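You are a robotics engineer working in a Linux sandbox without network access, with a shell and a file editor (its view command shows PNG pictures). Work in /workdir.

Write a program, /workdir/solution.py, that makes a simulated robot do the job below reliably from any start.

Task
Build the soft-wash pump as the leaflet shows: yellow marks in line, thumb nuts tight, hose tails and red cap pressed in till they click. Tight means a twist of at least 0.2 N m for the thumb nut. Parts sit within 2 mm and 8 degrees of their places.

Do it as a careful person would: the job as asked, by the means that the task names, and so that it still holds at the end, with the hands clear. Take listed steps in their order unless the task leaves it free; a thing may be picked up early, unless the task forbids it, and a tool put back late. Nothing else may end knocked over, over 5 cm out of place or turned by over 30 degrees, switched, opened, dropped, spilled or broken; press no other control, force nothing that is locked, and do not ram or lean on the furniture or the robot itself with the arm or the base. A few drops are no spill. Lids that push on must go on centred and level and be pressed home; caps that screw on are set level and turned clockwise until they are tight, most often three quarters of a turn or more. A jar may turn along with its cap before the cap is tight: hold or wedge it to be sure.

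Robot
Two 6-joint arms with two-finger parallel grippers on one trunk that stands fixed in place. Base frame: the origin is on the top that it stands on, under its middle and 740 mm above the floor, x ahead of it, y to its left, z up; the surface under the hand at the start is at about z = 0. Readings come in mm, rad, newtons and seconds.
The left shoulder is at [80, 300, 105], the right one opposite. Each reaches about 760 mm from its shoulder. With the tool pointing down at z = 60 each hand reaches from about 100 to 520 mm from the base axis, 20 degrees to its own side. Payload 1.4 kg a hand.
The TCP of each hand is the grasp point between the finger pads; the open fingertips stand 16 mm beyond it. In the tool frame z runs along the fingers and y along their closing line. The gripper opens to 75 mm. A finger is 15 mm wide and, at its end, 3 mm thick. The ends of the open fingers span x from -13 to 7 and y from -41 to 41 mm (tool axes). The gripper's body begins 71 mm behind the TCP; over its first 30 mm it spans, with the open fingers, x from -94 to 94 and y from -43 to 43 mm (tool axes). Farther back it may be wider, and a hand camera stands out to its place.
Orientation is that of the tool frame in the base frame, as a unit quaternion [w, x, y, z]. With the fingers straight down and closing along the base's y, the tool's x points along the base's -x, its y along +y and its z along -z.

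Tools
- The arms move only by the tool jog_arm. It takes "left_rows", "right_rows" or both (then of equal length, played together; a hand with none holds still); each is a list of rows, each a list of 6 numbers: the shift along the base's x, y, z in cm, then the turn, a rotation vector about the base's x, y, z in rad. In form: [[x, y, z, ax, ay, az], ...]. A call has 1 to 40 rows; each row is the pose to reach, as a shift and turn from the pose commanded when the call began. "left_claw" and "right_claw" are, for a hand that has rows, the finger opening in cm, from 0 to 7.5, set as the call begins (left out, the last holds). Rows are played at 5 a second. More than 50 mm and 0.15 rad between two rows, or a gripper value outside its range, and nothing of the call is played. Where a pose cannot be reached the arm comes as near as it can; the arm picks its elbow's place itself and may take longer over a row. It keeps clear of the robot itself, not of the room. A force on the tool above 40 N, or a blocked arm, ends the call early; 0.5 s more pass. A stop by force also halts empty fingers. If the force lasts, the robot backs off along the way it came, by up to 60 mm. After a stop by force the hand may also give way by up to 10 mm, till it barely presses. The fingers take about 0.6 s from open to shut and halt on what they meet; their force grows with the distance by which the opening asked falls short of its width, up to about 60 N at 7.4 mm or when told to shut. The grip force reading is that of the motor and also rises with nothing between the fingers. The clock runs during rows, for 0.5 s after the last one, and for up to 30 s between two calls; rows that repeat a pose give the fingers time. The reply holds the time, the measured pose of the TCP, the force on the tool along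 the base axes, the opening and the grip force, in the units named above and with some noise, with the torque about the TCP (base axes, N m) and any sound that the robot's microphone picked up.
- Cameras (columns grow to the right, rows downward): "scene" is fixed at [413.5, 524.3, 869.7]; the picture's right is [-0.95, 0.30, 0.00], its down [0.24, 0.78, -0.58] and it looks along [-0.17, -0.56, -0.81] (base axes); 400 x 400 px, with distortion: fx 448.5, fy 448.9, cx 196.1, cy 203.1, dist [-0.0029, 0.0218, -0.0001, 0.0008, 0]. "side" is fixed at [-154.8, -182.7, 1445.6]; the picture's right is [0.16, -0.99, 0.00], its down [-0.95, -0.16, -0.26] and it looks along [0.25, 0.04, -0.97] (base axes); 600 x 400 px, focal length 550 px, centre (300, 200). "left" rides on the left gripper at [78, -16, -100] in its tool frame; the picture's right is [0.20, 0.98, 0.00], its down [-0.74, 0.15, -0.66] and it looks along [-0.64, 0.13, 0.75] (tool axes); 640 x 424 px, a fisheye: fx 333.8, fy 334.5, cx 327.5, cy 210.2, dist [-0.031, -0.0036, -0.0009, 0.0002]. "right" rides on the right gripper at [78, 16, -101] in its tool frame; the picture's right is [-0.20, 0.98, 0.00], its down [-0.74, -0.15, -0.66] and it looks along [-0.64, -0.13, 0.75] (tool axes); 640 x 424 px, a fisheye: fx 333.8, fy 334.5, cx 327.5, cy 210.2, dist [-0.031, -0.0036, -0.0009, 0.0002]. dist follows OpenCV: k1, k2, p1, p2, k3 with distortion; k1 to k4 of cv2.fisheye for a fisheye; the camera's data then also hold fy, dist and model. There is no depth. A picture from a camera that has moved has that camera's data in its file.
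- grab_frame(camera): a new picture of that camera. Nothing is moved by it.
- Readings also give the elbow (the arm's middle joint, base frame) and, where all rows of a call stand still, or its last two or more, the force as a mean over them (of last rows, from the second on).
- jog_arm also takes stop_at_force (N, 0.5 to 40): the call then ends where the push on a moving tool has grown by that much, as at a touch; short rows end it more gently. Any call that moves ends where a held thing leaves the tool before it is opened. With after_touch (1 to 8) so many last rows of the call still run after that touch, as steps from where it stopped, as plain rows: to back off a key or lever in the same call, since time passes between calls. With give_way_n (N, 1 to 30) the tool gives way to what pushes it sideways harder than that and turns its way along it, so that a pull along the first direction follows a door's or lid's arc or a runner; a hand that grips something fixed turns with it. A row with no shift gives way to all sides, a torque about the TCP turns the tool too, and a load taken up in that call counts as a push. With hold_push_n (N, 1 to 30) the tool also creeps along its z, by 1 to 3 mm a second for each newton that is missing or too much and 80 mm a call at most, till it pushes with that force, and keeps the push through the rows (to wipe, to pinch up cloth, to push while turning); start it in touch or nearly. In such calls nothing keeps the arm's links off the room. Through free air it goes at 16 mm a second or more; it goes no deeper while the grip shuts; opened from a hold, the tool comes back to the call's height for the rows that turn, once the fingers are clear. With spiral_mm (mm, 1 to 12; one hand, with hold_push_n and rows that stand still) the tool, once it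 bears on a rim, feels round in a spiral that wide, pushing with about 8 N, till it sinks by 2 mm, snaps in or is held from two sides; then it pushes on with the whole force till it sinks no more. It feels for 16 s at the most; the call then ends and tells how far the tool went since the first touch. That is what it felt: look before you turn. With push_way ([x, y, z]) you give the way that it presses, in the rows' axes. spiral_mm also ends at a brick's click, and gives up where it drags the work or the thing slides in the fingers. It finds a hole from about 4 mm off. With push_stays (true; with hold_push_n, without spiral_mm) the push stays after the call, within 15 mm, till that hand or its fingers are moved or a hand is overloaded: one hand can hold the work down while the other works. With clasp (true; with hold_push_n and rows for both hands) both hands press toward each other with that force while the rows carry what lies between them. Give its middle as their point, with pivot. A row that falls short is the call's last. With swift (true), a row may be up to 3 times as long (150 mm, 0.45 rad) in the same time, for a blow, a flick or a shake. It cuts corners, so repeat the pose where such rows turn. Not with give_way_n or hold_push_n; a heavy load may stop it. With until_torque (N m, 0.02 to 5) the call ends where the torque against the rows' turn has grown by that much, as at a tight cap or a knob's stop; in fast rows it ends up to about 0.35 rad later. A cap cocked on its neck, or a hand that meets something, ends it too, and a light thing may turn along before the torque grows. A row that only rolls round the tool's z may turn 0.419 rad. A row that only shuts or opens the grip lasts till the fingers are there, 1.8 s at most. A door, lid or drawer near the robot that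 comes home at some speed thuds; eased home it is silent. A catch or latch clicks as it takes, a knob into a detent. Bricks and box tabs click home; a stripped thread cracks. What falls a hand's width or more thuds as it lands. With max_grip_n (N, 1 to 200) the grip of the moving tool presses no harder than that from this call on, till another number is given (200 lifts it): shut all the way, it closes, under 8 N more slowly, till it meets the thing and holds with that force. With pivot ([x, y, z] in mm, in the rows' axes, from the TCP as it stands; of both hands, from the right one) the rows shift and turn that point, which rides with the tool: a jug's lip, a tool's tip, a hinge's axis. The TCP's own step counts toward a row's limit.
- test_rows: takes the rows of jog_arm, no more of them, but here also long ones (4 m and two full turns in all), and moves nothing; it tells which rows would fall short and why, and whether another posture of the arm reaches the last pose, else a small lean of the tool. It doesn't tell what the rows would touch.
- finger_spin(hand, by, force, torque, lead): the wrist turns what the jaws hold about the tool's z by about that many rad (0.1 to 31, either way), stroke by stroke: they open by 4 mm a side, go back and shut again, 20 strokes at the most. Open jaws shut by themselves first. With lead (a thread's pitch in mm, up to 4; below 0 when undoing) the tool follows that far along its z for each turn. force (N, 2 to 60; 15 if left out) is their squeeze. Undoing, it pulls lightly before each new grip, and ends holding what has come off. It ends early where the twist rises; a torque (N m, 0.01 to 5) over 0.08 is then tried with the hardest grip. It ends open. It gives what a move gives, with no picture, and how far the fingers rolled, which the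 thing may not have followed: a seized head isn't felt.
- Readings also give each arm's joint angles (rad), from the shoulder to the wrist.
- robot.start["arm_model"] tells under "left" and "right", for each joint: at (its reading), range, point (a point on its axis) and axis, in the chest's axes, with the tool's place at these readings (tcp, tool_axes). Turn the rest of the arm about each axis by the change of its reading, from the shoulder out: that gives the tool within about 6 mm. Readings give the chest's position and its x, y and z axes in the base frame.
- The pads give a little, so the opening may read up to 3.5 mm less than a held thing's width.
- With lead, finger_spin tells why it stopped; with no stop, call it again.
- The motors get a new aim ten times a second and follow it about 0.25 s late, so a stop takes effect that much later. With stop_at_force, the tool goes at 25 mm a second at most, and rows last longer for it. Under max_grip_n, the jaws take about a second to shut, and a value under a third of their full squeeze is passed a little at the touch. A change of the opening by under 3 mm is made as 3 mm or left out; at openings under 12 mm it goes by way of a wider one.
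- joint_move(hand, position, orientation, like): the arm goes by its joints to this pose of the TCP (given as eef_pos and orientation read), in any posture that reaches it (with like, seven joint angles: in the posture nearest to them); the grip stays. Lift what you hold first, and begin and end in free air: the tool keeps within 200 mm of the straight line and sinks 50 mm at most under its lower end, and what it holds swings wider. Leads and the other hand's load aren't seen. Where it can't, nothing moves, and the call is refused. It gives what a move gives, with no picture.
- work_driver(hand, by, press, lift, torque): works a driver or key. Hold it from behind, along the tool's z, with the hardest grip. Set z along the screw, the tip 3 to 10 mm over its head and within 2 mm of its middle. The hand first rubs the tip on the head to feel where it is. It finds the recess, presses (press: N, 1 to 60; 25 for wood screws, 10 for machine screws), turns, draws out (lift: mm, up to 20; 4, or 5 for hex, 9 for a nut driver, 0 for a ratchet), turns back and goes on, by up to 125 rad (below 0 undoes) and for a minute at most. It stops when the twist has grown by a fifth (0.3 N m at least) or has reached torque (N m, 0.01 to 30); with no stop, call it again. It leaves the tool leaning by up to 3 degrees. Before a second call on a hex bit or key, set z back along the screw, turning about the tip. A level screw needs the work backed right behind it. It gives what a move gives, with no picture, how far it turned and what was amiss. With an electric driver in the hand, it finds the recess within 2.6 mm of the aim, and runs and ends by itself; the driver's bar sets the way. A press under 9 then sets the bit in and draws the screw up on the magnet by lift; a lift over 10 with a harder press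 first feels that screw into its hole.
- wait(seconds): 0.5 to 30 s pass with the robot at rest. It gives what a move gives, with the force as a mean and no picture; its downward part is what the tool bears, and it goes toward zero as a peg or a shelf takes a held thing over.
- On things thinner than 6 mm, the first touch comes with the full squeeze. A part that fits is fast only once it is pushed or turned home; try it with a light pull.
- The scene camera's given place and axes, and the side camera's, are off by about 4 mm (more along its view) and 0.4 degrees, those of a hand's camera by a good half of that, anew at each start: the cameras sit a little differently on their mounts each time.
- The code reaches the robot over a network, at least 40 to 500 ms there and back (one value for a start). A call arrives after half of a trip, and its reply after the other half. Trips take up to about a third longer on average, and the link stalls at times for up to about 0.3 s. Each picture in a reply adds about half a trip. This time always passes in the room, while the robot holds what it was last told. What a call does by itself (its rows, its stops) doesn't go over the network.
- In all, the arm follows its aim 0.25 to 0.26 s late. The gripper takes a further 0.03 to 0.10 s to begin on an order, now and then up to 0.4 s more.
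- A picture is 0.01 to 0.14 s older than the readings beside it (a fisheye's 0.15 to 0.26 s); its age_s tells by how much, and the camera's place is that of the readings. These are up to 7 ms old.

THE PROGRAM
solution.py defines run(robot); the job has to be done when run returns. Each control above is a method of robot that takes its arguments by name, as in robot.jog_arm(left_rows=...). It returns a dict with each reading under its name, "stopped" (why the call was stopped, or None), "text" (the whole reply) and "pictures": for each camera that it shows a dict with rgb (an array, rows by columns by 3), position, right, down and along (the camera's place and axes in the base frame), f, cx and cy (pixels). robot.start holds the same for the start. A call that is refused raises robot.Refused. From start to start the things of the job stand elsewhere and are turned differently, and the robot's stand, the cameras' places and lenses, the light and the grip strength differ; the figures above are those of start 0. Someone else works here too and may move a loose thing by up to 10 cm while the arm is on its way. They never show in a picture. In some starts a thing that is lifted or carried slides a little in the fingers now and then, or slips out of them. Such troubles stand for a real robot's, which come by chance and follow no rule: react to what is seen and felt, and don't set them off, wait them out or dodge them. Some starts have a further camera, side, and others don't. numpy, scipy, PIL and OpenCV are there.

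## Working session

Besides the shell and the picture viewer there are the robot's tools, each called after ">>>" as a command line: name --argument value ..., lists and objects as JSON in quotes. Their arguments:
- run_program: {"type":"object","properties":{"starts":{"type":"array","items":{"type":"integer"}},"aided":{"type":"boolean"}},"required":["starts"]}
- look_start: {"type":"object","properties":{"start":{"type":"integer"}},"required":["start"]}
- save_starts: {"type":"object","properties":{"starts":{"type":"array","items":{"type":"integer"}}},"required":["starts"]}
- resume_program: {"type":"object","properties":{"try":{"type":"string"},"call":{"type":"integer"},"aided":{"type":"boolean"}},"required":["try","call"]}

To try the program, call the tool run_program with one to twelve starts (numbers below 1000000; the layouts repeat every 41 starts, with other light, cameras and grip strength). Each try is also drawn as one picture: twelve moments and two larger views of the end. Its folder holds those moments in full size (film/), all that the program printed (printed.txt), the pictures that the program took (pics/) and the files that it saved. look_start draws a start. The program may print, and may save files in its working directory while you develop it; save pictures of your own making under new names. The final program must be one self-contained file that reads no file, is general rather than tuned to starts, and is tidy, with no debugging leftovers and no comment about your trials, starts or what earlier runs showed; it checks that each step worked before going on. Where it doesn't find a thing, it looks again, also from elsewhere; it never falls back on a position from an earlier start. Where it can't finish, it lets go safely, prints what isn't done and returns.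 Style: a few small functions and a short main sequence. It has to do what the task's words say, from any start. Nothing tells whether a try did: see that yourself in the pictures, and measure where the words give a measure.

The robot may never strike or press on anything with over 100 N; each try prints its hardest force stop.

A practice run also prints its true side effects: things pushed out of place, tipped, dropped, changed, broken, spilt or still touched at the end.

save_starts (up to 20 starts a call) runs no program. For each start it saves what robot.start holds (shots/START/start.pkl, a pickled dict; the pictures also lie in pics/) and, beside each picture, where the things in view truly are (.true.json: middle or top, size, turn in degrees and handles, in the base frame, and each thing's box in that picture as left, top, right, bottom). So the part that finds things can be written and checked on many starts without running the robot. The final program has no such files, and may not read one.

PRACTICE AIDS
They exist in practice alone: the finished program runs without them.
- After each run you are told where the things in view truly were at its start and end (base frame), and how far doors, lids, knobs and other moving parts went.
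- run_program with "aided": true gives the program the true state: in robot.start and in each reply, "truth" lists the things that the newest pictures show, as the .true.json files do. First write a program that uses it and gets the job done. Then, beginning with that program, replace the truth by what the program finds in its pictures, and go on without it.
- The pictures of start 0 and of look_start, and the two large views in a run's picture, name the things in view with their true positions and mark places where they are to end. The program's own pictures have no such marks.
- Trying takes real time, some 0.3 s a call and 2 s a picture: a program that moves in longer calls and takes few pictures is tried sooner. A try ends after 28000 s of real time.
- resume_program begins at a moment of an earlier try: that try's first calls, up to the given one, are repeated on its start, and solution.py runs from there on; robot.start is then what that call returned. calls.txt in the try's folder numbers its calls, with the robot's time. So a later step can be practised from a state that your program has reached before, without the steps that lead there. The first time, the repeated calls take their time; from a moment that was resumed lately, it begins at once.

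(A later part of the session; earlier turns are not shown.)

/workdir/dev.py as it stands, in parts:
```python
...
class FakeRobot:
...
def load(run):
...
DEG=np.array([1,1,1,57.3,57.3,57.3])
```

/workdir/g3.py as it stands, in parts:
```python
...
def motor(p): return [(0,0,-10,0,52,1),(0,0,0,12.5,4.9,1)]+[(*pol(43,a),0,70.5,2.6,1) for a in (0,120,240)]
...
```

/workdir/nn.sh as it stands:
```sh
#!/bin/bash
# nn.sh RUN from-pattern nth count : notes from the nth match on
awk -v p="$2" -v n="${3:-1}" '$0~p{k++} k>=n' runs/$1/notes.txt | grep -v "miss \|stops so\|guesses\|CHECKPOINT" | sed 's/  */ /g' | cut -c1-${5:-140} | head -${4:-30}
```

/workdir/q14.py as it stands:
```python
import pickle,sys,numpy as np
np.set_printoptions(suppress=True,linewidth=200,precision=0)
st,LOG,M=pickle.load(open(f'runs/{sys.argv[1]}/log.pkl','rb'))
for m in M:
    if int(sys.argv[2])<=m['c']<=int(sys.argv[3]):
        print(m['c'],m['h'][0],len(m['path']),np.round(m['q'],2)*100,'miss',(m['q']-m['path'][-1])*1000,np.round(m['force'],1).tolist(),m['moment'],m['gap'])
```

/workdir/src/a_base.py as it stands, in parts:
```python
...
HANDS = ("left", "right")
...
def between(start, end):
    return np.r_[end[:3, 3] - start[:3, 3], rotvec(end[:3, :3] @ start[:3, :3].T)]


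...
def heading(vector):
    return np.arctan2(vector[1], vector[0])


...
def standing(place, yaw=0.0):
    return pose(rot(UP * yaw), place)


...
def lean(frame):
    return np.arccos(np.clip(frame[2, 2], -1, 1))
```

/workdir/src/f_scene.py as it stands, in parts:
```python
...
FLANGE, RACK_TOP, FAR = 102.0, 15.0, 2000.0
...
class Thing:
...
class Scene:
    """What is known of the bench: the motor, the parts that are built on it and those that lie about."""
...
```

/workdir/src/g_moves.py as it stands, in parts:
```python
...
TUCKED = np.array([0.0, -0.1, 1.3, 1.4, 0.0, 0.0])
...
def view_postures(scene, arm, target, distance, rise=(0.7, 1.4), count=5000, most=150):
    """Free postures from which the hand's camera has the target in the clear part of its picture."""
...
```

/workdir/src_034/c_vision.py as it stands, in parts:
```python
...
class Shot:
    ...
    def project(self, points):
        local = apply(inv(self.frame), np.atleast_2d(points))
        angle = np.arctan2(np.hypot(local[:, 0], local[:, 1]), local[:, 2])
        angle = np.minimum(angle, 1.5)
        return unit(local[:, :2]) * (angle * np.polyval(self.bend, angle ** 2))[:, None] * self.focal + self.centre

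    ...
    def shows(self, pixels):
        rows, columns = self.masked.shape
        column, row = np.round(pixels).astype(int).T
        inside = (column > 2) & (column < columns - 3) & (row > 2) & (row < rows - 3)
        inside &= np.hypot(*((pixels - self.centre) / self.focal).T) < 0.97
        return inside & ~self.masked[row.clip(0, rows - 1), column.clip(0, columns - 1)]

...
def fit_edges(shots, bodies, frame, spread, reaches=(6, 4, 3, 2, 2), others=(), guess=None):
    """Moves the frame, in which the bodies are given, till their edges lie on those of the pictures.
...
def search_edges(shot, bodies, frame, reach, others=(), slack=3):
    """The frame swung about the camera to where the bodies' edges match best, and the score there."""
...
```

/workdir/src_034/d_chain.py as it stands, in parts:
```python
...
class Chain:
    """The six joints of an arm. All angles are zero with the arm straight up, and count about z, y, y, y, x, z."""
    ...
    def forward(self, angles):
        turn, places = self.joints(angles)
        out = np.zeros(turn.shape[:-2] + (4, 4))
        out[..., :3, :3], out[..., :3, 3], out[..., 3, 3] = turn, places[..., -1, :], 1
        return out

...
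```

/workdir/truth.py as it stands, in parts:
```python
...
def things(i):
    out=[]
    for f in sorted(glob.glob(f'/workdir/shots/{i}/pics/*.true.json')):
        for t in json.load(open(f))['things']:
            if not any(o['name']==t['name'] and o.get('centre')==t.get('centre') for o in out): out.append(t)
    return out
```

```bash
cd /workdir && cat dev.py | head -40; cat > q19.py <<'E'
from dev import *
import collections
np.set_printoptions(suppress=True,linewidth=200,precision=0)
for d in sorted(glob.glob('runs/03[89]_*')):
    st,LOG,M=pickle.load(open(d+'/log.pkl','rb'))
    ch={h:Chain(st['arm_model'][h],np.array(st['chest position'])) for h in HANDS}
    W=[m for m in M if len(m['path'])>14 and not m['o'] and len(m['path'])<40 and np.abs(m['path'][-1]-m['aim0']).max()>0.4]
    if len(W)<20: continue
    dv=np.array([between(ch[m['h']].forward(m['path'][-1]),ch[m['h']].forward(m['q']))*DEG for m in W])
    n=np.linalg.norm(dv[:,:3],axis=1)
    print(d[5:],'pos',np.percentile(n,[50,90,99,100]),'z',np.percentile(dv[:,2],[0,1,10,90,100]),[ (W[k]['c'],W[k]['h'][0],dv[k].round().astype(int).tolist()) for k in np.argsort(-n)[:2]])
E
python3 q19.py
```

```text
import glob,pickle,json,sys
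exec(''.join(open(f).read() for f in sorted(glob.glob('/workdir/src/[a-y]_*.py'))))
np.set_printoptions(suppress=True,linewidth=200,precision=2)
def draw(shot,bodies,others=(),crop=None,sc=2,text='',at=None):
    _,px,_=shot.outline(bodies,others) if bodies else (0,np.zeros((0,2)),0)
    im=(255*(shot.rgb[:,:,::-1].clip(0,255)/255.)**0.65).astype(np.uint8); im[shot.masked]=im[shot.masked]*0.8+(0,0,40)
    if crop:
        m=at if at is not None else ((px.min(0)+px.max(0))/2 if len(px) else np.array([320,150])); M=np.array([[sc,0,crop/2*sc-sc*m[0]],[0,sc,crop/2*sc-sc*m[1]]]); size=(int(crop*sc),)*2
    else: M=np.array([[sc,0,0],[0,sc,0.]]); size=(int(640*sc),int(424*sc))
    im=cv2.warpAffine(im,M,size,flags=cv2.INTER_CUBIC)
    for u in px@M[:,:2].T+M[:,2]: cv2.circle(im,tuple(np.round(u).astype(int)),0 if sc<1.5 else 1,(255,255,0),-1)
    cv2.putText(im,text,(3,12),0,0.42,(0,255,255),1); return im
def sheet(ims,cols,name='a'):
    ims=list(ims)
    while len(ims)%cols: ims.append(ims[0]*0)
    cv2.imwrite(f'/workdir/v/{name}.png',np.vstack([np.hstack(ims[i:i+cols]) for i in range(0,len(ims),cols)]))

class FakeRobot:
    def __init__(s,st): s.start=st
def load(run):
    d=glob.glob(f'/workdir/runs/{run}')[0]
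    st,LOG=pickle.load(open(d+'/log.pkl','rb'))[:2]
    if 'right' not in st['pictures'] or 'left' not in st['pictures']: st=pickle.load(open('/workdir/shots/%s/start.pkl'%d.split('start')[-1],'rb'))
    arms={h:Arm(FakeRobot(st),h) for h in HANDS}
    fs=sorted([f for f in glob.glob(d+'/pics/*.png') if not f.split('/')[-1].startswith('000_') and f.endswith(('left.png','right.png'))],key=lambda f:int(f.split('/')[-1].split('_')[0]))
    fs=fs[-len(LOG):]
    class L:
        def __len__(s): return len(LOG)
        def __getitem__(s,i):
            e=LOG[i]; pic=dict(st['pictures'][e['h']]); pic['rgb']=cv2.imread(fs[i])[:,:,::-1]
            sh=Shot(pic); a=arms[e['h']]; sh.arm,sh.angles,sh.gap,sh.frame,sh.n,sh.e=a,e['angles'],e['gap'],e['frame'],i,e
            a.errors=e['errors']; sh.masked=np.unpackbits(e['masked']).reshape(424,640)>0; sh.file=fs[i]; return sh
    return arms,L()

import io,time
def checkpoint_of(path):
    st=pickle.load(open(path.rsplit('/',1)[0]+'/log.pkl','rb'))[0]; robot=FakeRobot(st)
    class U(pickle.Unpickler):
        def persistent_load(s,i): return robot if i=='robot' else st if i=='reply' else None if i=='none' else globals()[i[6:]] if i[0]=='c' else SHAPES[i[6:]]
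    return U(open(path,'rb')).load()[1]
038_start221 pos [ 5.  8. 10. 10.] z [-8. -7. -5.  6.  9.] [(589, 'l', [4, 0, 9, -1, -1, 0]), (812, 'r', [1, -6, 8, 0, -1, -1])]
038_start223 pos [ 5.  9. 15. 18.] z [-18. -10.  -6.   8.  15.] [(127, 'r', [3, -2, -18, -2, 1, -1]), (815, 'r', [2, -2, 15, 0, 0, -2])]
038_start224 pos [ 4.  6. 10. 11.] z [-11. -10.  -5.   4.   8.] [(518, 'l', [-1, -1, -11, 0, -1, 0]), (449, 'r', [2, -2, -11, -1, 1, -1])]
038_start225 pos [ 4.  9. 11. 11.] z [-7. -7. -5.  8. 10.] [(505, 'l', [-1, -3, 10, 0, -1, 0]), (957, 'r', [1, -4, 10, 0, -1, -1])]
038_start226 pos [ 5.  9. 14. 19.] z [-7. -7. -5.  8. 19.] [(694, 'r', [1, 1, 19, 0, 1, 1]), (618, 'r', [6, 4, 11, 0, -2, 1])]
038_start227 pos [ 4.  8. 10. 11.] z [-7. -7. -5.  6. 10.] [(393, 'l', [7, -2, 9, 0, -2, 1]), (630, 'l', [1, 1, 10, 1, -2, 1])]
038_start228 pos [ 4.  8. 15. 16.] z [-8. -8. -5.  7. 16.] [(931, 'r', [4, -1, 16, 0, -2, -2]), (403, 'l', [3, -1, 15, -1, -2, 0])]
038_start229 pos [ 4.  7. 12. 12.] z [-10.  -9.  -5.   5.  12.] [(248, 'l', [-3, -1, 12, -1, -1, 0]), (231, 'l', [2, 1, 12, -1, -1, 0])]
038_start230 pos [ 5.  8. 11. 14.] z [-10.  -8.  -6.   6.  13.] [(580, 'l', [5, 0, 13, -1, 0, 1]), (109, 'l', [2, 1, 10, 0, 0, 0])]
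038_start232 pos [4. 7. 8. 9.] z [-8. -7. -5.  4.  9.] [(231, 'l', [0, 1, 9, -1, -1, 0]), (335, 'r', [-1, 1, -8, 0, 1, 0])]
038_start233 pos [ 5.  9. 13. 18.] z [-12.  -7.  -4.   8.  17.] [(695, 'r', [5, -1, 17, 2, -2, -1]), (213, 'r', [5, 0, 12, -1, -1, -2])]
039_start234 pos [ 4.  7. 10. 12.] z [-7. -7. -5.  5. 12.] [(913, 'r', [2, -2, 12, 0, 0, 0]), (311, 'r', [2, 0, 9, 0, -2, -1])]
039_start235 pos [ 5.  8. 13. 13.] z [-11.  -8.  -6.   7.  13.] [(957, 'r', [4, -1, 13, 0, -1, -2]), (637, 'l', [2, -4, 13, 0, -1, 0])]
039_start236 pos [ 4.  8. 11. 12.] z [-9. -7. -5.  7. 12.] [(849, 'r', [0, -1, 12, 0, -1, 0]), (554, 'l', [7, 0, 9, 2, -1, -1])]
039_start237 pos [4. 6. 8. 9.] z [-7. -6. -4.  3.  9.] [(665, 'l', [3, 0, 9, 0, -2, 1]), (262, 'l', [3, 0, 8, 0, -1, 0])]
039_start238 pos [ 5.  8. 11. 14.] z [-7. -7. -5.  8. 13.] [(931, 'r', [-2, -3, 13, 0, -1, 0]), (745, 'r', [1, -4, 10, 1, -1, 0])]
039_start239 pos [ 4.  9. 14. 19.] z [-12. -11.  -5.   7.  18.] [(606, 'r', [0, 3, 18, 0, -2, 1]), (907, 'r', [3, -2, 13, 1, -1, -1])]
039_start240 pos [ 5.  8. 11. 15.] z [-9. -8. -5.  7. 15.] [(673, 'l', [4, -2, 15, 1, -2, 1]), (233, 'l', [5, -1, 10, -1, -1, 1])]
039_start242 pos [ 5.  8. 12. 15.] z [-11.  -9.  -6.   6.  15.] [(839, 'r', [0, -1, 15, -1, -1, -1]), (609, 'l', [4, 2, 11, -1, -1, 0])]
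039_start243 pos [ 4.  8. 51. 53.] z [-49. -28.  -6.   5.  46.] [(1078, 'l', [11, 17, -49, 6, 1, 4]), (1231, 'l', [19, -7, 46, -4, -8, 0])]
039_start244 pos [ 5.  8. 11. 12.] z [-7. -7. -6.  6. 12.] [(564, 'r', [2, 4, 12, 0, -1, 0]), (393, 'l', [3, -1, 9, -1, -1, 0])]
039_start265 pos [ 4.  8. 13. 13.] z [-11.  -9.  -4.   7.  13.] [(451, 'r', [-1, 3, 13, 0, -1, 1]), (781, 'r', [0, 0, 13, -2, -1, 2])]
```

```bash
cd /workdir && cat runs/039_start241/notes.txt | cut -c1-200 | head -30; cat runs/039_start241/printed.txt | tail; ls runs/039_start241/pics | head -30; ls runs/039_start241; python3 show.py 039_start241 0-5 -n 3
```

```text
c47 TROUBLE the left camera did not see the motor well
c50 TROUBLE the left camera did not see the motor well
c53 TROUBLE the left camera did not see the motor well
c56 TROUBLE the left camera did not see the motor well
c59 TROUBLE the left camera did not see the motor well
Trying again: the left camera did not see the motor well
Trying again: the left camera did not see the motor well
Trying again: the left camera did not see the motor well
Trying again: the left camera did not see the motor well
Trying again: the left camera did not see the motor well
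Stopped, as a step failed too often. Not done: bearing, housing, diaphragm, piston, piston, piston, plate, inlet, inlet, inlet, outlet, cover, nut, nut, nut, cap, tail, tail
000_left.json
000_left.png
000_right.json
000_right.png
000_scene.json
000_scene.png
000_side.json
000_side.png
007_left.json
007_left.png
010_left.json
010_left.png
012_left.json
012_left.png
016_right.json
016_right.png
019_right.json
019_right.png
021_right.json
021_right.png
025_left.json
025_left.png
028_left.json
028_left.png
030_left.json
030_left.png
034_right.json
034_right.png
037_right.json
037_right.png
calls.txt
film
film.png
log.pkl
notes.txt
pics
printed.txt
solution.py
```

View /workdir/v/a.png

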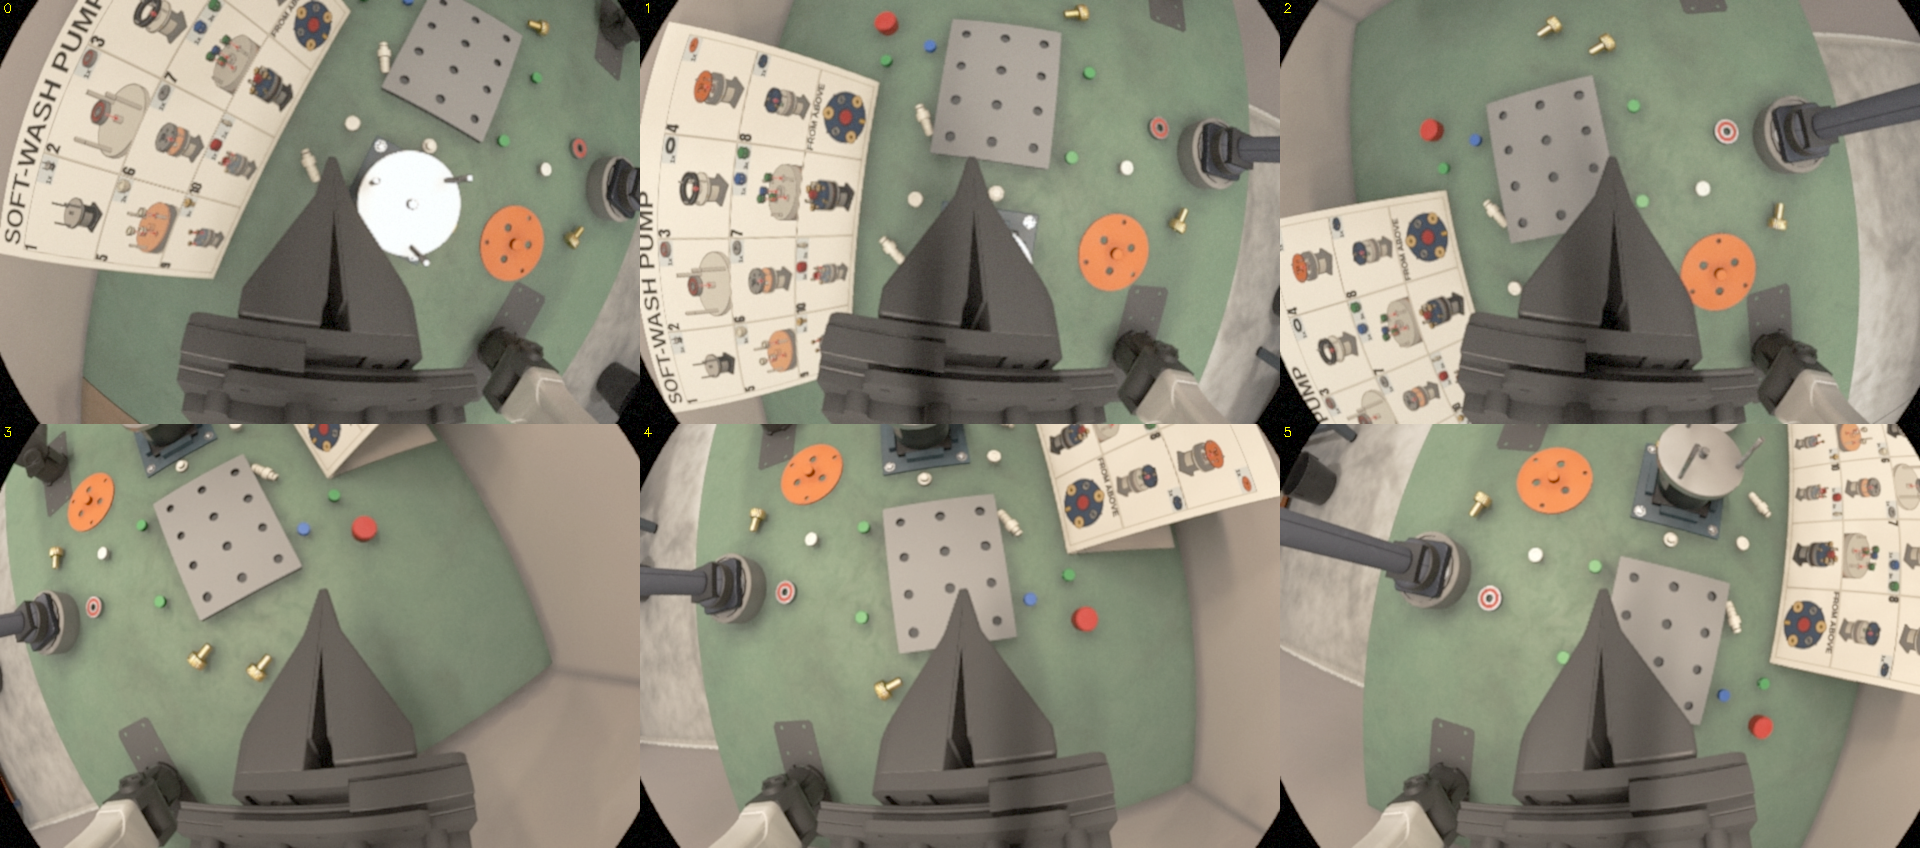

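```bash
cd /workdir && cat > q20.py <<'E'
from dev import *
def note(*a,**k): pass
run=sys.argv[1]
arms,L=load(run)
st=pickle.load(open(f'runs/{run}/log.pkl','rb'))[0]
scene=Scene(FakeRobot(st))
for i in range(min(len(L),int(sys.argv[2]))):
    shot=L[i]; t=time.time(); out=[]
    for guess in [standing((x,y,FLANGE)) for x in (360,300) for y in range(-300,301,60)]:
        if not shot.shows(shot.project(guess[:3,3]))[0]: continue
        found,_=search_edges(shot,scene.built,guess,45,slack=5)
        fit=fit_edges([shot],scene.built,found,[10,10,10,.1,.1,.1],(8,8,6,4,3,2,2))
        out.append((round(fit.share,2),fit.count,guess[:2,3].tolist(),fit.frame[:3,3].round().tolist(),round(lean(fit.frame)*57.3), round(heading(fit.frame[:3,0])*57.3)))
    print(i,shot.arm.name,sorted(out)[::-1][:3],round(time.time()-t,1))
E
python3 q20.py 039_start241 20; python3 - <<'E'
import json,glob
for s in sorted(glob.glob('/workdir/shots/*'),key=lambda s:int(s.split('/')[-1])):
    fs=glob.glob(s+'/pics/*scene.true.json')+glob.glob(s+'/*scene.true.json')
    if not fs: continue
    t=json.load(open(fs[0]))
    t=t if isinstance(t,list) else t.get('things',t)
    m=[x for x in t if 'motor' in x['name']]
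    print(s.split('/')[-1],[(x['name'],[round(c) for c in x.get('centre',x.get('top'))],x.get('yaw')) for x in m],end='; ')
E
```

```text
0 left [(np.float64(0.85), 473, [300.0, 180.0], [306.0, 184.0, 97.0], 1, -2), (np.float64(0.67), 452, [360.0, 180.0], [306.0, 185.0, 94.0], 7, -2), (np.float64(0.4), 523, [360.0, 60.0], [405.0, 54.0, 91.0], 5, -2)] 0.7
1 left [(np.float64(0.39), 472, [360.0, 60.0], [396.0, 85.0, 97.0], 8, -1), (np.float64(0.39), 329, [360.0, 120.0], [388.0, 157.0, 114.0], 7, -2), (np.float64(0.35), 529, [300.0, 0.0], [268.0, 14.0, 77.0], 12, -2)] 0.5
2 left [(np.float64(0.34), 532, [360.0, 0.0], [374.0, -19.0, 103.0], 4, -2), (np.float64(0.33), 445, [360.0, 60.0], [373.0, 58.0, 114.0], 9, 2), (np.float64(0.25), 531, [360.0, -60.0], [400.0, -41.0, 115.0], 5, 5)] 0.8
3 right [(np.float64(0.39), 246, [300.0, 60.0], [313.0, 65.0, 97.0], 4, -7), (np.float64(0.35), 501, [300.0, -180.0], [284.0, -141.0, 101.0], 11, 0), (np.float64(0.34), 489, [360.0, -60.0], [399.0, -61.0, 103.0], 5, -2)] 0.6
4 right [(np.float64(0.47), 264, [300.0, 60.0], [305.0, 104.0, 103.0], 13, -5), (np.float64(0.42), 473, [360.0, -60.0], [394.0, -47.0, 100.0], 13, -2), (np.float64(0.35), 302, [360.0, -120.0], [333.0, -84.0, 102.0], 6, 3)] 0.5
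5 right [(np.float64(0.86), 422, [300.0, 180.0], [306.0, 183.0, 91.0], 3, 2), (np.float64(0.86), 421, [300.0, 120.0], [306.0, 182.0, 91.0], 3, 2), (np.float64(0.65), 402, [360.0, 180.0], [307.0, 184.0, 89.0], 0, 1)] 0.7
6 left [(np.float64(0.81), 527, [300.0, 180.0], [306.0, 186.0, 96.0], 0, -2), (np.float64(0.71), 513, [360.0, 180.0], [304.0, 186.0, 88.0], 7, -2), (np.float64(0.43), 516, [360.0, 120.0], [368.0, 147.0, 85.0], 1, 2)] 0.8
7 left [(np.float64(0.53), 348, [300.0, 120.0], [310.0, 105.0, 111.0], 2, 0), (np.float64(0.43), 219, [300.0, -120.0], [280.0, -130.0, 112.0], 15, -2), (np.float64(0.34), 479, [360.0, 0.0], [399.0, 21.0, 100.0], 9, -2)] 0.6
8 left [(np.float64(0.38), 527, [360.0, 0.0], [384.0, -23.0, 101.0], 4, -4), (np.float64(0.34), 485, [300.0, -60.0], [260.0, -51.0, 67.0], 7, -4), (np.float64(0.31), 513, [300.0, -120.0], [259.0, -87.0, 85.0], 9, -2)] 0.6
9 right [(np.float64(0.47), 379, [300.0, 60.0], [313.0, 61.0, 102.0], 2, 2), (np.float64(0.42), 294, [360.0, 60.0], [336.0, 72.0, 98.0], 9, -15), (np.float64(0.38), 533, [360.0, -60.0], [411.0, -58.0, 87.0], 8, 1)] 0.8
10 right [(np.float64(0.81), 108, [300.0, 120.0], [310.0, 153.0, 117.0], 10, -1), (np.float64(0.44), 227, [360.0, 60.0], [391.0, 103.0, 129.0], 14, -6), (np.float64(0.37), 486, [300.0, 60.0], [311.0, 71.0, 90.0], 9, -1)] 0.6
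11 right [(np.float64(0.82), 460, [300.0, 180.0], [306.0, 182.0, 89.0], 3, 1), (np.float64(0.78), 448, [300.0, 120.0], [306.0, 183.0, 88.0], 3, 1), (np.float64(0.44), 428, [360.0, 180.0], [308.0, 184.0, 90.0], 7, 5)] 0.6
12 left [(np.float64(0.83), 314, [300.0, 180.0], [306.0, 183.0, 97.0], 1, -1), (np.float64(0.42), 499, [360.0, 120.0], [388.0, 145.0, 101.0], 11, 8), (np.float64(0.37), 360, [360.0, 0.0], [396.0, 41.0, 87.0], 14, -2)] 0.7
13 left [(np.float64(0.4), 340, [360.0, 180.0], [382.0, 223.0, 105.0], 3, 2), (np.float64(0.33), 532, [300.0, 0.0], [259.0, 14.0, 71.0], 8, -2), (np.float64(0.32), 530, [360.0, 120.0], [394.0, 156.0, 106.0], 8, 6)] 0.7
14 left [(np.float64(0.45), 300, [360.0, 120.0], [404.0, 143.0, 147.0], 13, -1), (np.float64(0.4), 534, [360.0, 0.0], [429.0, 29.0, 118.0], 9, 4), (np.float64(0.36), 414, [360.0, 60.0], [405.0, 93.0, 142.0], 11, 1)] 0.8
15 right [(np.float64(0.43), 162, [360.0, 0.0], [325.0, 32.0, 121.0], 14, 0), (np.float64(0.35), 185, [300.0, -180.0], [287.0, -210.0, 110.0], 9, 13), (np.float64(0.33), 506, [360.0, -120.0], [389.0, -116.0, 82.0], 11, -5)] 0.6
16 right [(np.float64(0.49), 208, [300.0, 60.0], [278.0, 95.0, 118.0], 17, 6), (np.float64(0.35), 527, [360.0, -60.0], [394.0, -46.0, 80.0], 7, 1), (np.float64(0.35), 324, [360.0, 60.0], [314.0, 60.0, 114.0], 10, -6)] 0.5
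17 right [(np.float64(0.87), 371, [300.0, 120.0], [304.0, 184.0, 92.0], 3, 3), (np.float64(0.86), 375, [360.0, 180.0], [306.0, 185.0, 89.0], 3, 3), (np.float64(0.85), 374, [300.0, 180.0], [305.0, 185.0, 90.0], 3, 3)] 0.8
0 []; 1 []; 2 []; 3 []; 4 []; 5 []; 6 []; 7 []; 8 []; 9 []; 10 []; 11 []; 12 []; 13 []; 14 []; 15 []; 16 []; 17 []; 18 []; 19 []; 20 []; 21 []; 22 []; 23 []; 24 []; 25 []; 26 []; 27 []; 28 []; 29 []; 30 []; 31 []; 32 []; 33 []; 34 []; 35 []; 36 []; 37 []; 38 []; 39 []; 
```

```bash
cd /workdir && cat > q21.py <<'E'
from dev import *
def note(*a,**k): pass
run='039_start241'
st=pickle.load(open(f'runs/{run}/log.pkl','rb'))[0]
scene=Scene(FakeRobot(st))
for xy in ((305,184),(305,100),(355,184),(355,-15)):
  scene.motor=Thing('motor',standing((*xy,FLANGE)))
  for arm in scene.arms:
    arm.gap=0; arm.aim=arm.angles=TUCKED+np.eye(6)[0]*0.8*arm.side
  for arm in scene.arms:
    print(xy,arm.name,[[len(view_postures(scene,arm,scene.motor.middle,(n,n+100),(0.5,1.3))) for _ in range(3)] for n in (330,280,230,180)])
E
python3 q21.py; python3 q14.py 039_start241 38 60; ls shots/0 shots/0/pics; tail -5 runs/039_start241/calls.txt | cut -c1-200
```

```text
(305, 184) left [[0, 0, 0], [9, 5, 6], [101, 93, 97], [127, 111, 116]]
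(305, 184) right [[83, 84, 86], [90, 101, 94], [100, 105, 100], [101, 103, 92]]
(305, 100) left [[2, 3, 10], [44, 64, 72], [131, 126, 128], [118, 113, 126]]
(305, 100) right [[92, 109, 83], [96, 91, 89], [109, 96, 107], [100, 109, 98]]
(355, 184) left [[4, 4, 5], [61, 53, 66], [137, 139, 133], [130, 133, 131]]
(355, 184) right [[95, 98, 100], [114, 107, 103], [112, 120, 111], [113, 107, 122]]
(355, -15) left [[121, 111, 119], [113, 115, 120], [120, 127, 118], [125, 123, 132]]
(355, -15) right [[103, 92, 92], [121, 120, 122], [133, 123, 120], [127, 135, 119]]
39 l 16 [ -1. -10. 131. 140.   0.  -1.] miss [-5. -4.  7.  2.  5. -8.] [-2.0, -0.9, -2.8] [-0.05, 0.0, 0.02] 0.0
40 r 19 [-10. -29. 169. 140. -59. 179.] miss [  1.   7.  -5.  -4.   6. -13.] [2.6, 0.7, 2.0] [-0.06, 0.01, 0.0] 0.0
42 r 6 [ 24. -30. 170. 140. -60. 180.] miss [-6.  4. -4. -0. -5. -4.] [0.9, 0.2, 1.5] [0.01, -0.02, 0.07] 0.0
44 r 6 [ 60. -30. 170. 140. -61. 180.] miss [-4.  3. -1.  1. -6. -4.] [2.9, -0.7, 0.9] [0.05, -0.01, 0.01] 0.0
46 r 16 [  0. -11. 131. 140.  -1.   1.] miss [ 4. -7. 13. -1. -7.  8.] [-3.2, 0.4, -4.0] [0.06, -0.03, -0.02] 0.0
47 l 1 [ -0. -10. 131. 140.   1.  -1.] miss [-3. -3.  5.  1.  6. -7.] [-1.7, -0.4, -2.2] [-0.06, 0.01, -0.01] 0.0
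48 l 1 [ -0. -10. 131. 140.   0.  -1.] miss [-5. -3.  5.  1.  2. -9.] [-1.4, -0.3, -1.0] [-0.07, 0.01, 0.02] 0.0
49 r 1 [  0. -11. 131. 140.  -1.   1.] miss [ 4. -6. 12. -1. -7.  8.] [-2.0, 0.4, -2.1] [0.05, 0.04, -0.03] 0.0
50 l 1 [ -0. -10. 130. 140.   0.  -1.] miss [-4. -3.  4.  2.  3. -9.] [-1.5, -0.6, -2.2] [-0.06, 0.0, 0.0] 0.0
51 l 1 [ -0. -10. 130. 140.   0.  -1.] miss [-4. -3.  4.  2.  3. -9.] [-1.6, -1.4, -1.9] [-0.04, -0.03, 0.0] 0.0
52 r 1 [  0. -11. 131. 140.  -1.   1.] miss [ 3. -8. 14. -3. -7.  7.] [-1.0, 0.8, -3.4] [0.04, 0.04, 0.03] 0.0
53 l 1 [ -0. -10. 130. 140.   0.  -1.] miss [-4. -3.  4.  2.  3. -9.] [-0.9, 0.1, -1.1] [-0.04, 0.04, 0.0] 0.0
54 l 1 [ -0. -10. 130. 140.   0.  -1.] miss [-4. -3.  4.  2.  3. -9.] [-0.8, -0.5, -1.1] [-0.08, 0.0, -0.01] 0.0
55 r 1 [  0. -11. 131. 140.  -1.   1.] miss [ 3. -7. 13. -3. -8.  7.] [-1.7, 0.7, -3.0] [0.06, 0.0, -0.02] 0.0
56 l 1 [ -0. -10. 130. 140.   0.  -1.] miss [-4. -2.  3.  2.  3. -9.] [-1.1, -0.7, -1.6] [-0.04, -0.02, 0.0] 0.0
57 l 1 [ -0. -10. 130. 140.   0.  -1.] miss [-4. -2.  3.  2.  3. -9.] [-2.3, 0.0, -2.1] [-0.05, 0.03, 0.02] 0.0
58 r 1 [  0. -11. 131. 140.  -1.   1.] miss [ 3. -6. 12. -2. -8.  7.] [-0.5, 0.5, -2.4] [0.05, -0.01, -0.03] 0.0
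59 l 1 [ -0. -10. 130. 140.   0.  -1.] miss [-4. -2.  3.  2.  3. -9.] [-0.8, -0.6, -2.3] [-0.04, 0.0, 0.02] 0.0
60 l 1 [ -0. -10. 130. 140.   0.  -1.] miss [-4. -2.  3.  2.  3. -9.] [-1.4, -0.5, -1.4] [-0.05, 0.01, 0.05] 0.0
shots/0:
pics
start.pkl

shots/0/pics:
000_left.json
000_left.png
000_left.true.json
000_right.json
000_right.png
000_right.true.json
000_scene.json
000_scene.png
000_scene.true.json
000_side.json
000_side.png
000_side.true.json
58 97.4 s jog_arm
59 98.2 s jog_arm
60 99.0 s jog_arm
61 99.9 s jog_arm
62 102.3 s jog_arm
```

```bash
cd /workdir && python3 - <<'E'
import json,glob,numpy as np
# extreme positions over all saved layouts
rows=[]
for s in sorted(glob.glob('/workdir/shots/*'),key=lambda s:int(s.split('/')[-1])):
    n=int(s.split('/')[-1]); things={}
    for f in glob.glob(s+'/pics/*.true.json'):
        t=json.load(open(f)); t=t if isinstance(t,list) else t.get('things',t)
        for x in t: things[(x['name'],tuple(np.round(x.get('centre',x.get('top')))))]=x
    out=[]
    for (name,c),x in things.items():
        d=min(np.hypot(c[0]-80,c[1]-300),np.hypot(c[0]-80,c[1]+300))
        if c[0]<110 or d>520 or d<150 or abs(c[1])>520 or c[0]>540: out.append('%s %d,%d,%d t%d'%(name[:12],*c,x.get('tilt',0)))
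    print(n,len(things),out)
E
ls shots | wc -l
```

```text
0 16 ['cam bearing 169,-188,6 t0', 'inlet valve 90,-172,8 t0', 'inlet valve 205,-330,8 t0', 'thumb nut 114,-223,13 t90']
1 16 ['cam bearing 179,-392,6 t0', 'inlet valve 348,-555,8 t0', 'outlet valve 197,-301,8 t0', 'thumb nut 541,-476,13 t90', 'thumb nut 105,-449,13 t90', 'thumb nut 491,-562,13 t90', 'hose tail 549,-566,8 t98']
2 16 ['diaphragm pl 200,284,8 t0', 'diaphragm pi 175,-310,8 t0']
3 16 ['drive housin 138,172,10 t0', 'outlet valve 93,-119,8 t0', 'pump cover 546,473,22 t0', 'thumb nut 85,8,13 t90']
4 16 ['diaphragm pl 375,534,8 t0', 'diaphragm pi 143,223,8 t0', 'pump cover 601,462,22 t0', 'thumb nut 102,115,13 t90']
5 16 ['diaphragm pl 190,390,8 t0', 'inlet valve 93,-119,8 t0', 'pump cover 551,428,22 t0']
6 16 ['thumb nut 163,-209,13 t90', 'thumb nut 576,-204,13 t90']
7 16 ['inlet valve 219,-246,8 t0']
8 16 ['hose tail 188,-296,8 t98']
9 16 ['cam bearing 188,198,6 t0', 'thumb nut 100,74,13 t90']
10 16 ['pump cover 494,589,22 t0']
11 16 ['diaphragm pl 190,324,8 t0', 'thumb nut 71,-72,13 t90']
12 16 []
13 16 []
14 16 ['diaphragm pi 133,-324,8 t0', 'thumb nut 164,-209,13 t90']
15 16 ['drive housin 155,175,10 t0', 'diaphragm pi 562,-311,8 t0', 'inlet valve 566,-236,8 t0', 'thumb nut 184,-307,13 t90']
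16 16 ['cam bearing 117,196,6 t0', 'drive housin 205,345,10 t0', 'diaphragm pl 314,555,8 t0', 'pump cover 493,524,22 t0']
17 16 ['diaphragm pl 194,570,8 t0', 'diaphragm pi 213,251,8 t0']
18 16 ['cam bearing 206,256,6 t0', 'diaphragm pl 247,544,8 t0', 'pump cover 499,559,22 t0', 'thumb nut 558,-143,13 t90']
19 16 ['outlet valve 165,-209,8 t0', 'thumb nut 101,-101,13 t90']
20 16 ['diaphragm pl 220,339,8 t0', 'inlet valve 132,-175,8 t0']
21 16 ['drive housin 208,308,10 t0', 'diaphragm pl 377,571,8 t0', 'diaphragm pi 145,209,8 t0', 'pump cover 547,557,22 t0']
22 16 ['inlet valve 51,-58,8 t0', 'thumb nut 174,-245,13 t90']
23 16 ['drive housin 187,296,10 t0', 'diaphragm pl 333,539,8 t0', 'inlet valve 180,217,8 t0']
24 16 ['pump cover 548,387,22 t0', 'hose tail 176,-193,8 t98']
25 16 ['diaphragm pi 183,311,8 t0', 'diaphragm pi 543,-76,8 t0', 'pump cover 563,520,22 t0']
26 16 ['pump cover 520,547,22 t0']
27 16 ['inlet valve 128,-194,8 t0']
28 16 []
29 16 []
30 16 ['diaphragm pl 270,527,8 t0', 'pump cover 542,513,22 t0']
31 16 []
32 16 ['diaphragm pl 194,327,8 t0', 'diaphragm pi 142,-217,8 t0', 'inlet valve 77,49,8 t0', 'inlet valve 53,-75,8 t0', 'thumb nut 2,-127,13 t90']
33 16 ['thumb nut 547,-247,13 t90']
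34 16 ['pump cover 565,435,22 t0']
35 16 ['inlet valve 170,250,8 t0', 'thumb nut 547,-142,13 t90', 'thumb nut 122,-184,13 t90']
36 16 ['cam bearing 87,-20,6 t0', 'drive housin 187,580,10 t0', 'diaphragm pl 130,159,8 t0', 'pump cover 412,533,22 t0', 'thumb nut 38,100,13 t90']
37 16 ['cam bearing 154,200,6 t0', 'diaphragm pi 151,345,8 t0', 'pump cover 608,485,22 t0']
38 16 ['cam bearing 157,222,6 t0']
39 16 ['drive housin 199,248,10 t0', 'inlet valve 612,-80,8 t0', 'pump cover 481,536,22 t0']
40
```

View /workdir/runs/039_start237/film.png

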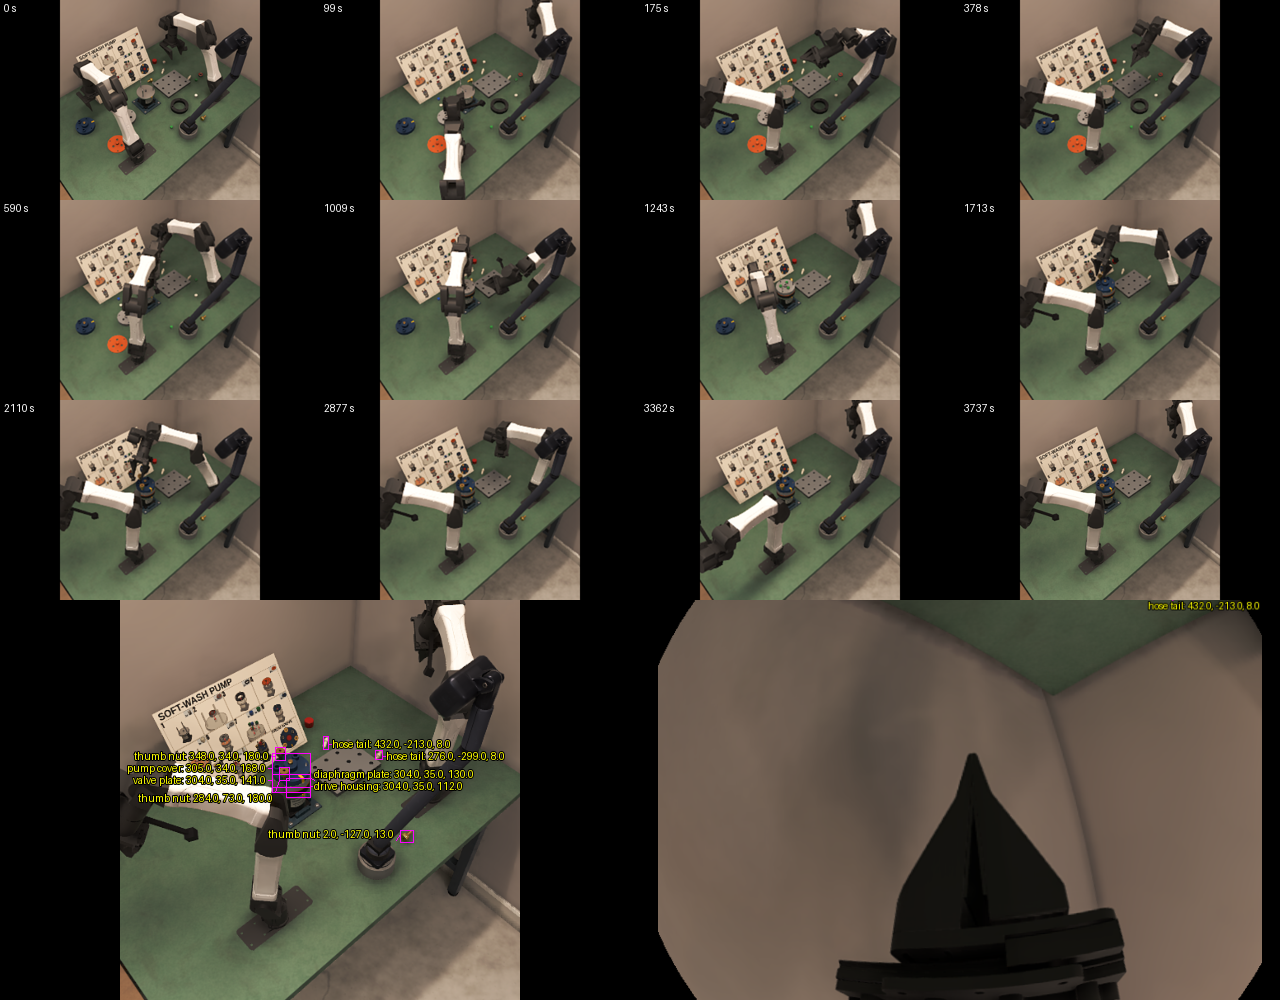

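```bash
cd /workdir && cat st.py; grep -n "TROUBLE\|SURVEY\|AROUND" runs/039_start240/notes.txt | cut -c1-150; ./nn.sh 039_start240 "CHECKPOINT 16" 1 60 170
```

```text
# st.py RUN: take_stock offline on the first survey of each run
from dev import *
import collections
want=dict(housing=1,diaphragm=1,plate=1,cover=1,bearing=1,piston=3,inlet=3,outlet=1,nut=3,tail=2,cap=1)
def shots_of(d,sc,ns):
    arms,L=load(d.split('/')[-1]); out=[]
    for n in ns:
        s=L[n]; s.arm=next(a for a in sc.arms if a.name==s.arm.name); s.others=sc.other(s.arm).home; out.append(s)
    return out
if __name__=='__main__':
  for d in sorted(glob.glob(f'runs/{sys.argv[1]}*'))[int(sys.argv[2])::int(sys.argv[3])]:
    sc=checkpoint_of(d+'/cp_0.pkl'); old=sc.loose; sc.loose=[]; t0=time.time()
    take_stock(sc,shots_of(d,sc,json.loads(open(d+'/notes.txt').readline().split('SURVEY')[1]))); c=collections.Counter(t.kind for t in sc.loose)
    print(d[-3:],'%.0fs'%(time.time()-t0),{k:c[k]-want[k] for k in want if c[k]!=want[k]},
      [(t.kind,t.middle.round(),round(57.3*lean(t.frame)),round(t.edges,2),round(t.fill,2)) for t in sc.loose if not any(o.kind==t.kind and np.linalg.norm(o.middle-t.middle)<6 for o in old)],flush=True)
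1:c109 SURVEY [20, 21, 22, 23, 24, 26, 27, 28, 29, 30, 31, 32]
410:c541 TROUBLE the inlet did not go in
798:c1070 TROUBLE the tail is not where it was
799:c1088 AROUND [306.6  29.    8.4] [244, 245, 246, 247]
814:c1094 TROUBLE the tail is not where it was
815:c1112 AROUND [305.3  28.5   8.4] [250, 251, 252, 253]
831:c1118 TROUBLE the tail is not where it was
832:c1136 AROUND [305.9  28.3   8.4] [256, 257, 258, 259]
847:c1142 TROUBLE the tail is not where it was
848:c1161 AROUND [305.7  27.8   8.4] [262, 263, 264, 265]
864:c1167 TROUBLE the tail is not where it was
c1002 cost 4.32 0.59 1.12
c1002 PLAN tail right [ 245.9 -195.8 8.4] None
c1008 #228 INSPECT tail tail [-1.1 -0.9 0.2] 0.41 0.63 1.00
c1008 #228 locate tail [ 0.2 -1. 0.9 0. 0. -0.6] sh 0.55/137
c1011 #229 locate tail [-0. -0.3 -1. 0.2 -0. 0. ] sh 0.48/274
c1015 #230 locate tail [-0.1 0.4 -0.5 -0.7 -0. 0.9] sh 0.46/416
c1016 gap 15.40 16.50 60.20 1.56
c1018 #231 held [-0.5 -0.4 -0.4 -0.1 -0.2 0.3] sh 0.44/93 sh 0.51/95
c1018 best tool 0.72
c1021 #232 held [-0. -0. -0.1 -0.4 -0.2 0.7] sh 0.54/96 sh 0.56/93
c1021 #232 pump [-1.6 -0.2 -0.1 -0.4 0.2 -1.1] sh 0.70/804
c1021 #232 part [-0.2 -0.2 0. 0.3 0.3 -0. ] sh 0.51/96 sh 0.58/89
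c1021 #232 OFFSET tail [ 2.2 -0.1 9.4] [ 1.3 0.1 71.3] step [-0.1 -0.1 0. 0.1 0.2 -0. ] [0.5 0.6 0.4]
c1023 WATCH 180 [8.3 7.2 7.2]
c1030 #233 pump [-0.9 -0.5 -0.1 -0.5 0.2 -1.2] sh 0.69/784
c1030 #234 pump [-0.9 0.6 -0.2 0.4 0.4 -1.1] sh 0.75/983
c1030 #233 part [ 0. -0.2 -4.5 0.1 -0.1 0. ] sh 0.47/72 sh 0.63/84
c1030 #234 part [-3.1 -3.2 0.6 -0.1 0.1 0. ] sh 0.35/86 sh 0.77/73
c1030 #233 OFFSET tail [-2.9 -5.8 -3.3] [ 0.3 0.6 71.6] step [-1.9 -4.8 -4.3 0.4 0.3 -0. ] [-0.7 -0.6 0.3]
c1031 peck [-0.7 -1.8 -4.3] 2.50 [0.8 2.2 2.8]
c1034 #235 pump [-0.6 -0.2 0.1 -0. 0.1 -1. ] sh 0.85/881
c1034 #236 pump [ 0.1 -1. -0.8 -0.5 -0.1 -1.2] sh 0.69/945
c1034 #235 part [-0.3 0.7 -1.4 -0.2 -0.1 0. ] sh 0.55/38 sh 0.50/60
c1034 #236 part [ 0.4 -1.4 0.9 0.1 -0.2 0. ] sh 0.39/54 sh 0.67/55
c1034 #235 OFFSET tail [ 0.1 -0.1 -12.4] [ 0.6 -0.1 71.4] step [-0.4 -0.8 -1. 0.6 0.2 0. ] [1.1 1.3 2.4]
c1037 #237 pump [-0.9 0.8 -0.2 0.5 0.4 -1. ] sh 0.75/1050
c1037 #237 SEATED tail 0.2/0.75 3.2/0.54 5.9/0.41 10.3/0.38 67
c1037 press plan 5.62 75
c1037 PRESS left 0.40
c1043 #238 pump [-0.8 0.5 -0.3 0.5 0.1 -0.7] sh 0.63/694
c1046 #239 pump [-1. -0. -0.2 0.3 0.3 -0.7] sh 0.60/723
c1049 press 4.00 [-0.6 -0.2 -0.5 0.3 0.4 -0.2] [ 0.6 -0.4 3.8] 10.90
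c1050 press 7.00 [-0.9 -0.2 -1. 0. -0. -0.2] [-0.2 0.8 5.1] 10.90
c1051 press 10.00 [-0.9 0.2 -1.5 0.1 0.1 -0.1] [-0.9 1.1 8. ] 10.90
c1052 press 13.00 [-1. -0. -1.9 0.1 0.1 -0.1] [ 0.2 -0.1 14. ] 10.90
c1053 press 16.00 [-1.4 -0.1 -2.5 0.1 0.1 -0.2] [ 1.3 0.2 16.7] 10.90
c1054 press 19.00 [-1.7 0.3 -3.3 0. 0.4 -0.3] [-1.4 1.3 15.8] 10.90
c1055 press 22.00 [-2.8 0.5 -5.2 0.2 0.5 -0.3] [ 0.1 0.9 20.2] 10.90
c1056 ! heard: snap
c1056 press 25.00 [-2.8 1. -8.4 0.4 0.8 -0.3] [-0.8 -0.5 23.3] 10.90
c1060 #240 pump [-0.8 0.5 -0.8 0.5 0.3 -0.7] sh 0.63/696
c1060 #240 SEATED tail -0.7/0.55 2.5/0.45 5.8/0.28 9.7/0.55 129
c1064 #241 pump [ 0.5 -1. -0.2 -0.3 -0.5 -1.1] sh 0.72/1066
c1064 #241 SEATED tail -1.0/0.68 3.1/0.55 5.4/0.43 10.2/0.37 109
c1064 RESCUE left 10.40 1.50 [ 0. 0. -0.1 3.1 12.1]
c1064 RESCUE left 16.80 3.59 [ 0.9 -0.4 -0.5 13.8 12.8]
c1064 RESCUE left 10.80 4.25 [-0. -0. -0.3 24.3 12.9]
c1064 RESCUE left 42.00 -0.08 [-1.6 0.2 -0.1 20.1 12.7]
c1064 RESCUE right 10.40 1.09 [ 2.4 -0.5 0.5 3.6 12.9]
c1064 RESCUE right 16.80 3.02 [ 2. -0.4 0.2 13.4 11.2]
c1064 RESCUE right 10.80 3.93 [ 2.3 -0.4 0.5 24.4 12.7]
c1064 RESCUE right 42.00 -2.16 [ 1.6 0. -0.5 20.1 11.1]
c1064 PLAN tail right [306.6 29. 8.4] None
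c1070 #242 INSPECT tail tail [ 0. 3. -0.7] 1.92 0.47 0.34
c1070 TROUBLE the tail is not where it was
c1088 AROUND [306.6 29. 8.4] [244, 245, 246, 247]
c1088 FOUND tail [305.3 28.5 8.4] 97.98 0.78 0.86
c1088 RESCUE left 10.40 1.78 [-0.6 -0.2 -0.8 3.2 13. ]
c1088 RESCUE left 16.80 3.83 [ 0.9 -0.5 -0.6 13.1 12.4]
c1088 RESCUE left 10.80 4.65 [ 0. -0. -0.3 24.4 12.6]
```

```bash
cd /workdir && grep "INSPECT\|guesses" runs/039_start240/notes.txt | tail -14 | cut -c1-200; python3 show.py 039_start240 242 243 248 249 244 245 -n 3
```

```text
c1112 guesses tail 98 e0.77 f0.83 a512 =1.65; tail 98 e0.59 f0.83 a479 =1.42; tail 98 e0.67 f0.63 a340 =1.12;
c1112 guesses tail 0 e0.26 f0.52 a130 =0.78; tail 98 e0.37 f0.39 a106 =0.70; tail 98 e0.35 f0.40 a104 =0.67;
c1112 guesses tail 0 e0.27 f0.38 a70 =0.40; tail 98 e0.35 f0.30 a23 =0.12; tail 98 e0.35 f0.30 a19 =0.08;
c1118 guesses tail 98 e0.50 f0.33 a36 =0.39; piston 90 e0.38 f0.43 a31 =0.26; piston 90 e0.36 f0.36 a42 =0.25;
c1118 #254 INSPECT tail tail [0.1 4.3 0. ] 0.09 0.50 0.33
c1136 guesses tail 98 e0.78 f0.85 a513 =1.66; tail 98 e0.60 f0.84 a481 =1.43; tail 98 e0.60 f0.77 a361 =1.22;
c1136 guesses tail 0 e0.26 f0.23 a-33 =-0.57; tail 98 e0.30 f0.13 a-107 =-1.15; tail 98 e0.29 f0.12 a-110 =-1.18;
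c1142 guesses piston 90 e0.53 f0.38 a37 =0.41; tail 98 e0.42 f0.32 a37 =0.34; piston 90 e0.55 f0.38 a25 =0.32;
c1142 #260 INSPECT tail piston [-6.8  4.8  0.5] 10.03 0.53 0.38
c1161 guesses tail 98 e0.69 f0.83 a505 =1.57; tail 98 e0.65 f0.83 a477 =1.48; tail 98 e0.54 f0.63 a361 =1.02;
c1161 guesses tail 0 e0.33 f0.12 a-36 =-0.63; tail 98 e0.34 f0.18 a-92 =-0.94; tail 98 e0.37 f0.14 a-101 =-1.01;
c1161 guesses tail 0 e0.20 f0.16 a-40 =-0.76; tail 98 e0.45 f0.23 a-105 =-0.88; tail 98 e0.38 f0.18 a-95 =-0.92;
c1167 guesses piston 90 e0.47 f0.32 a39 =0.29; piston 90 e0.48 f0.38 a27 =0.28; piston 90 e0.33 f0.40 a29 =0.16;
c1167 #266 INSPECT tail piston [-6.   3.3  0.5] 10.83 0.47 0.32
```

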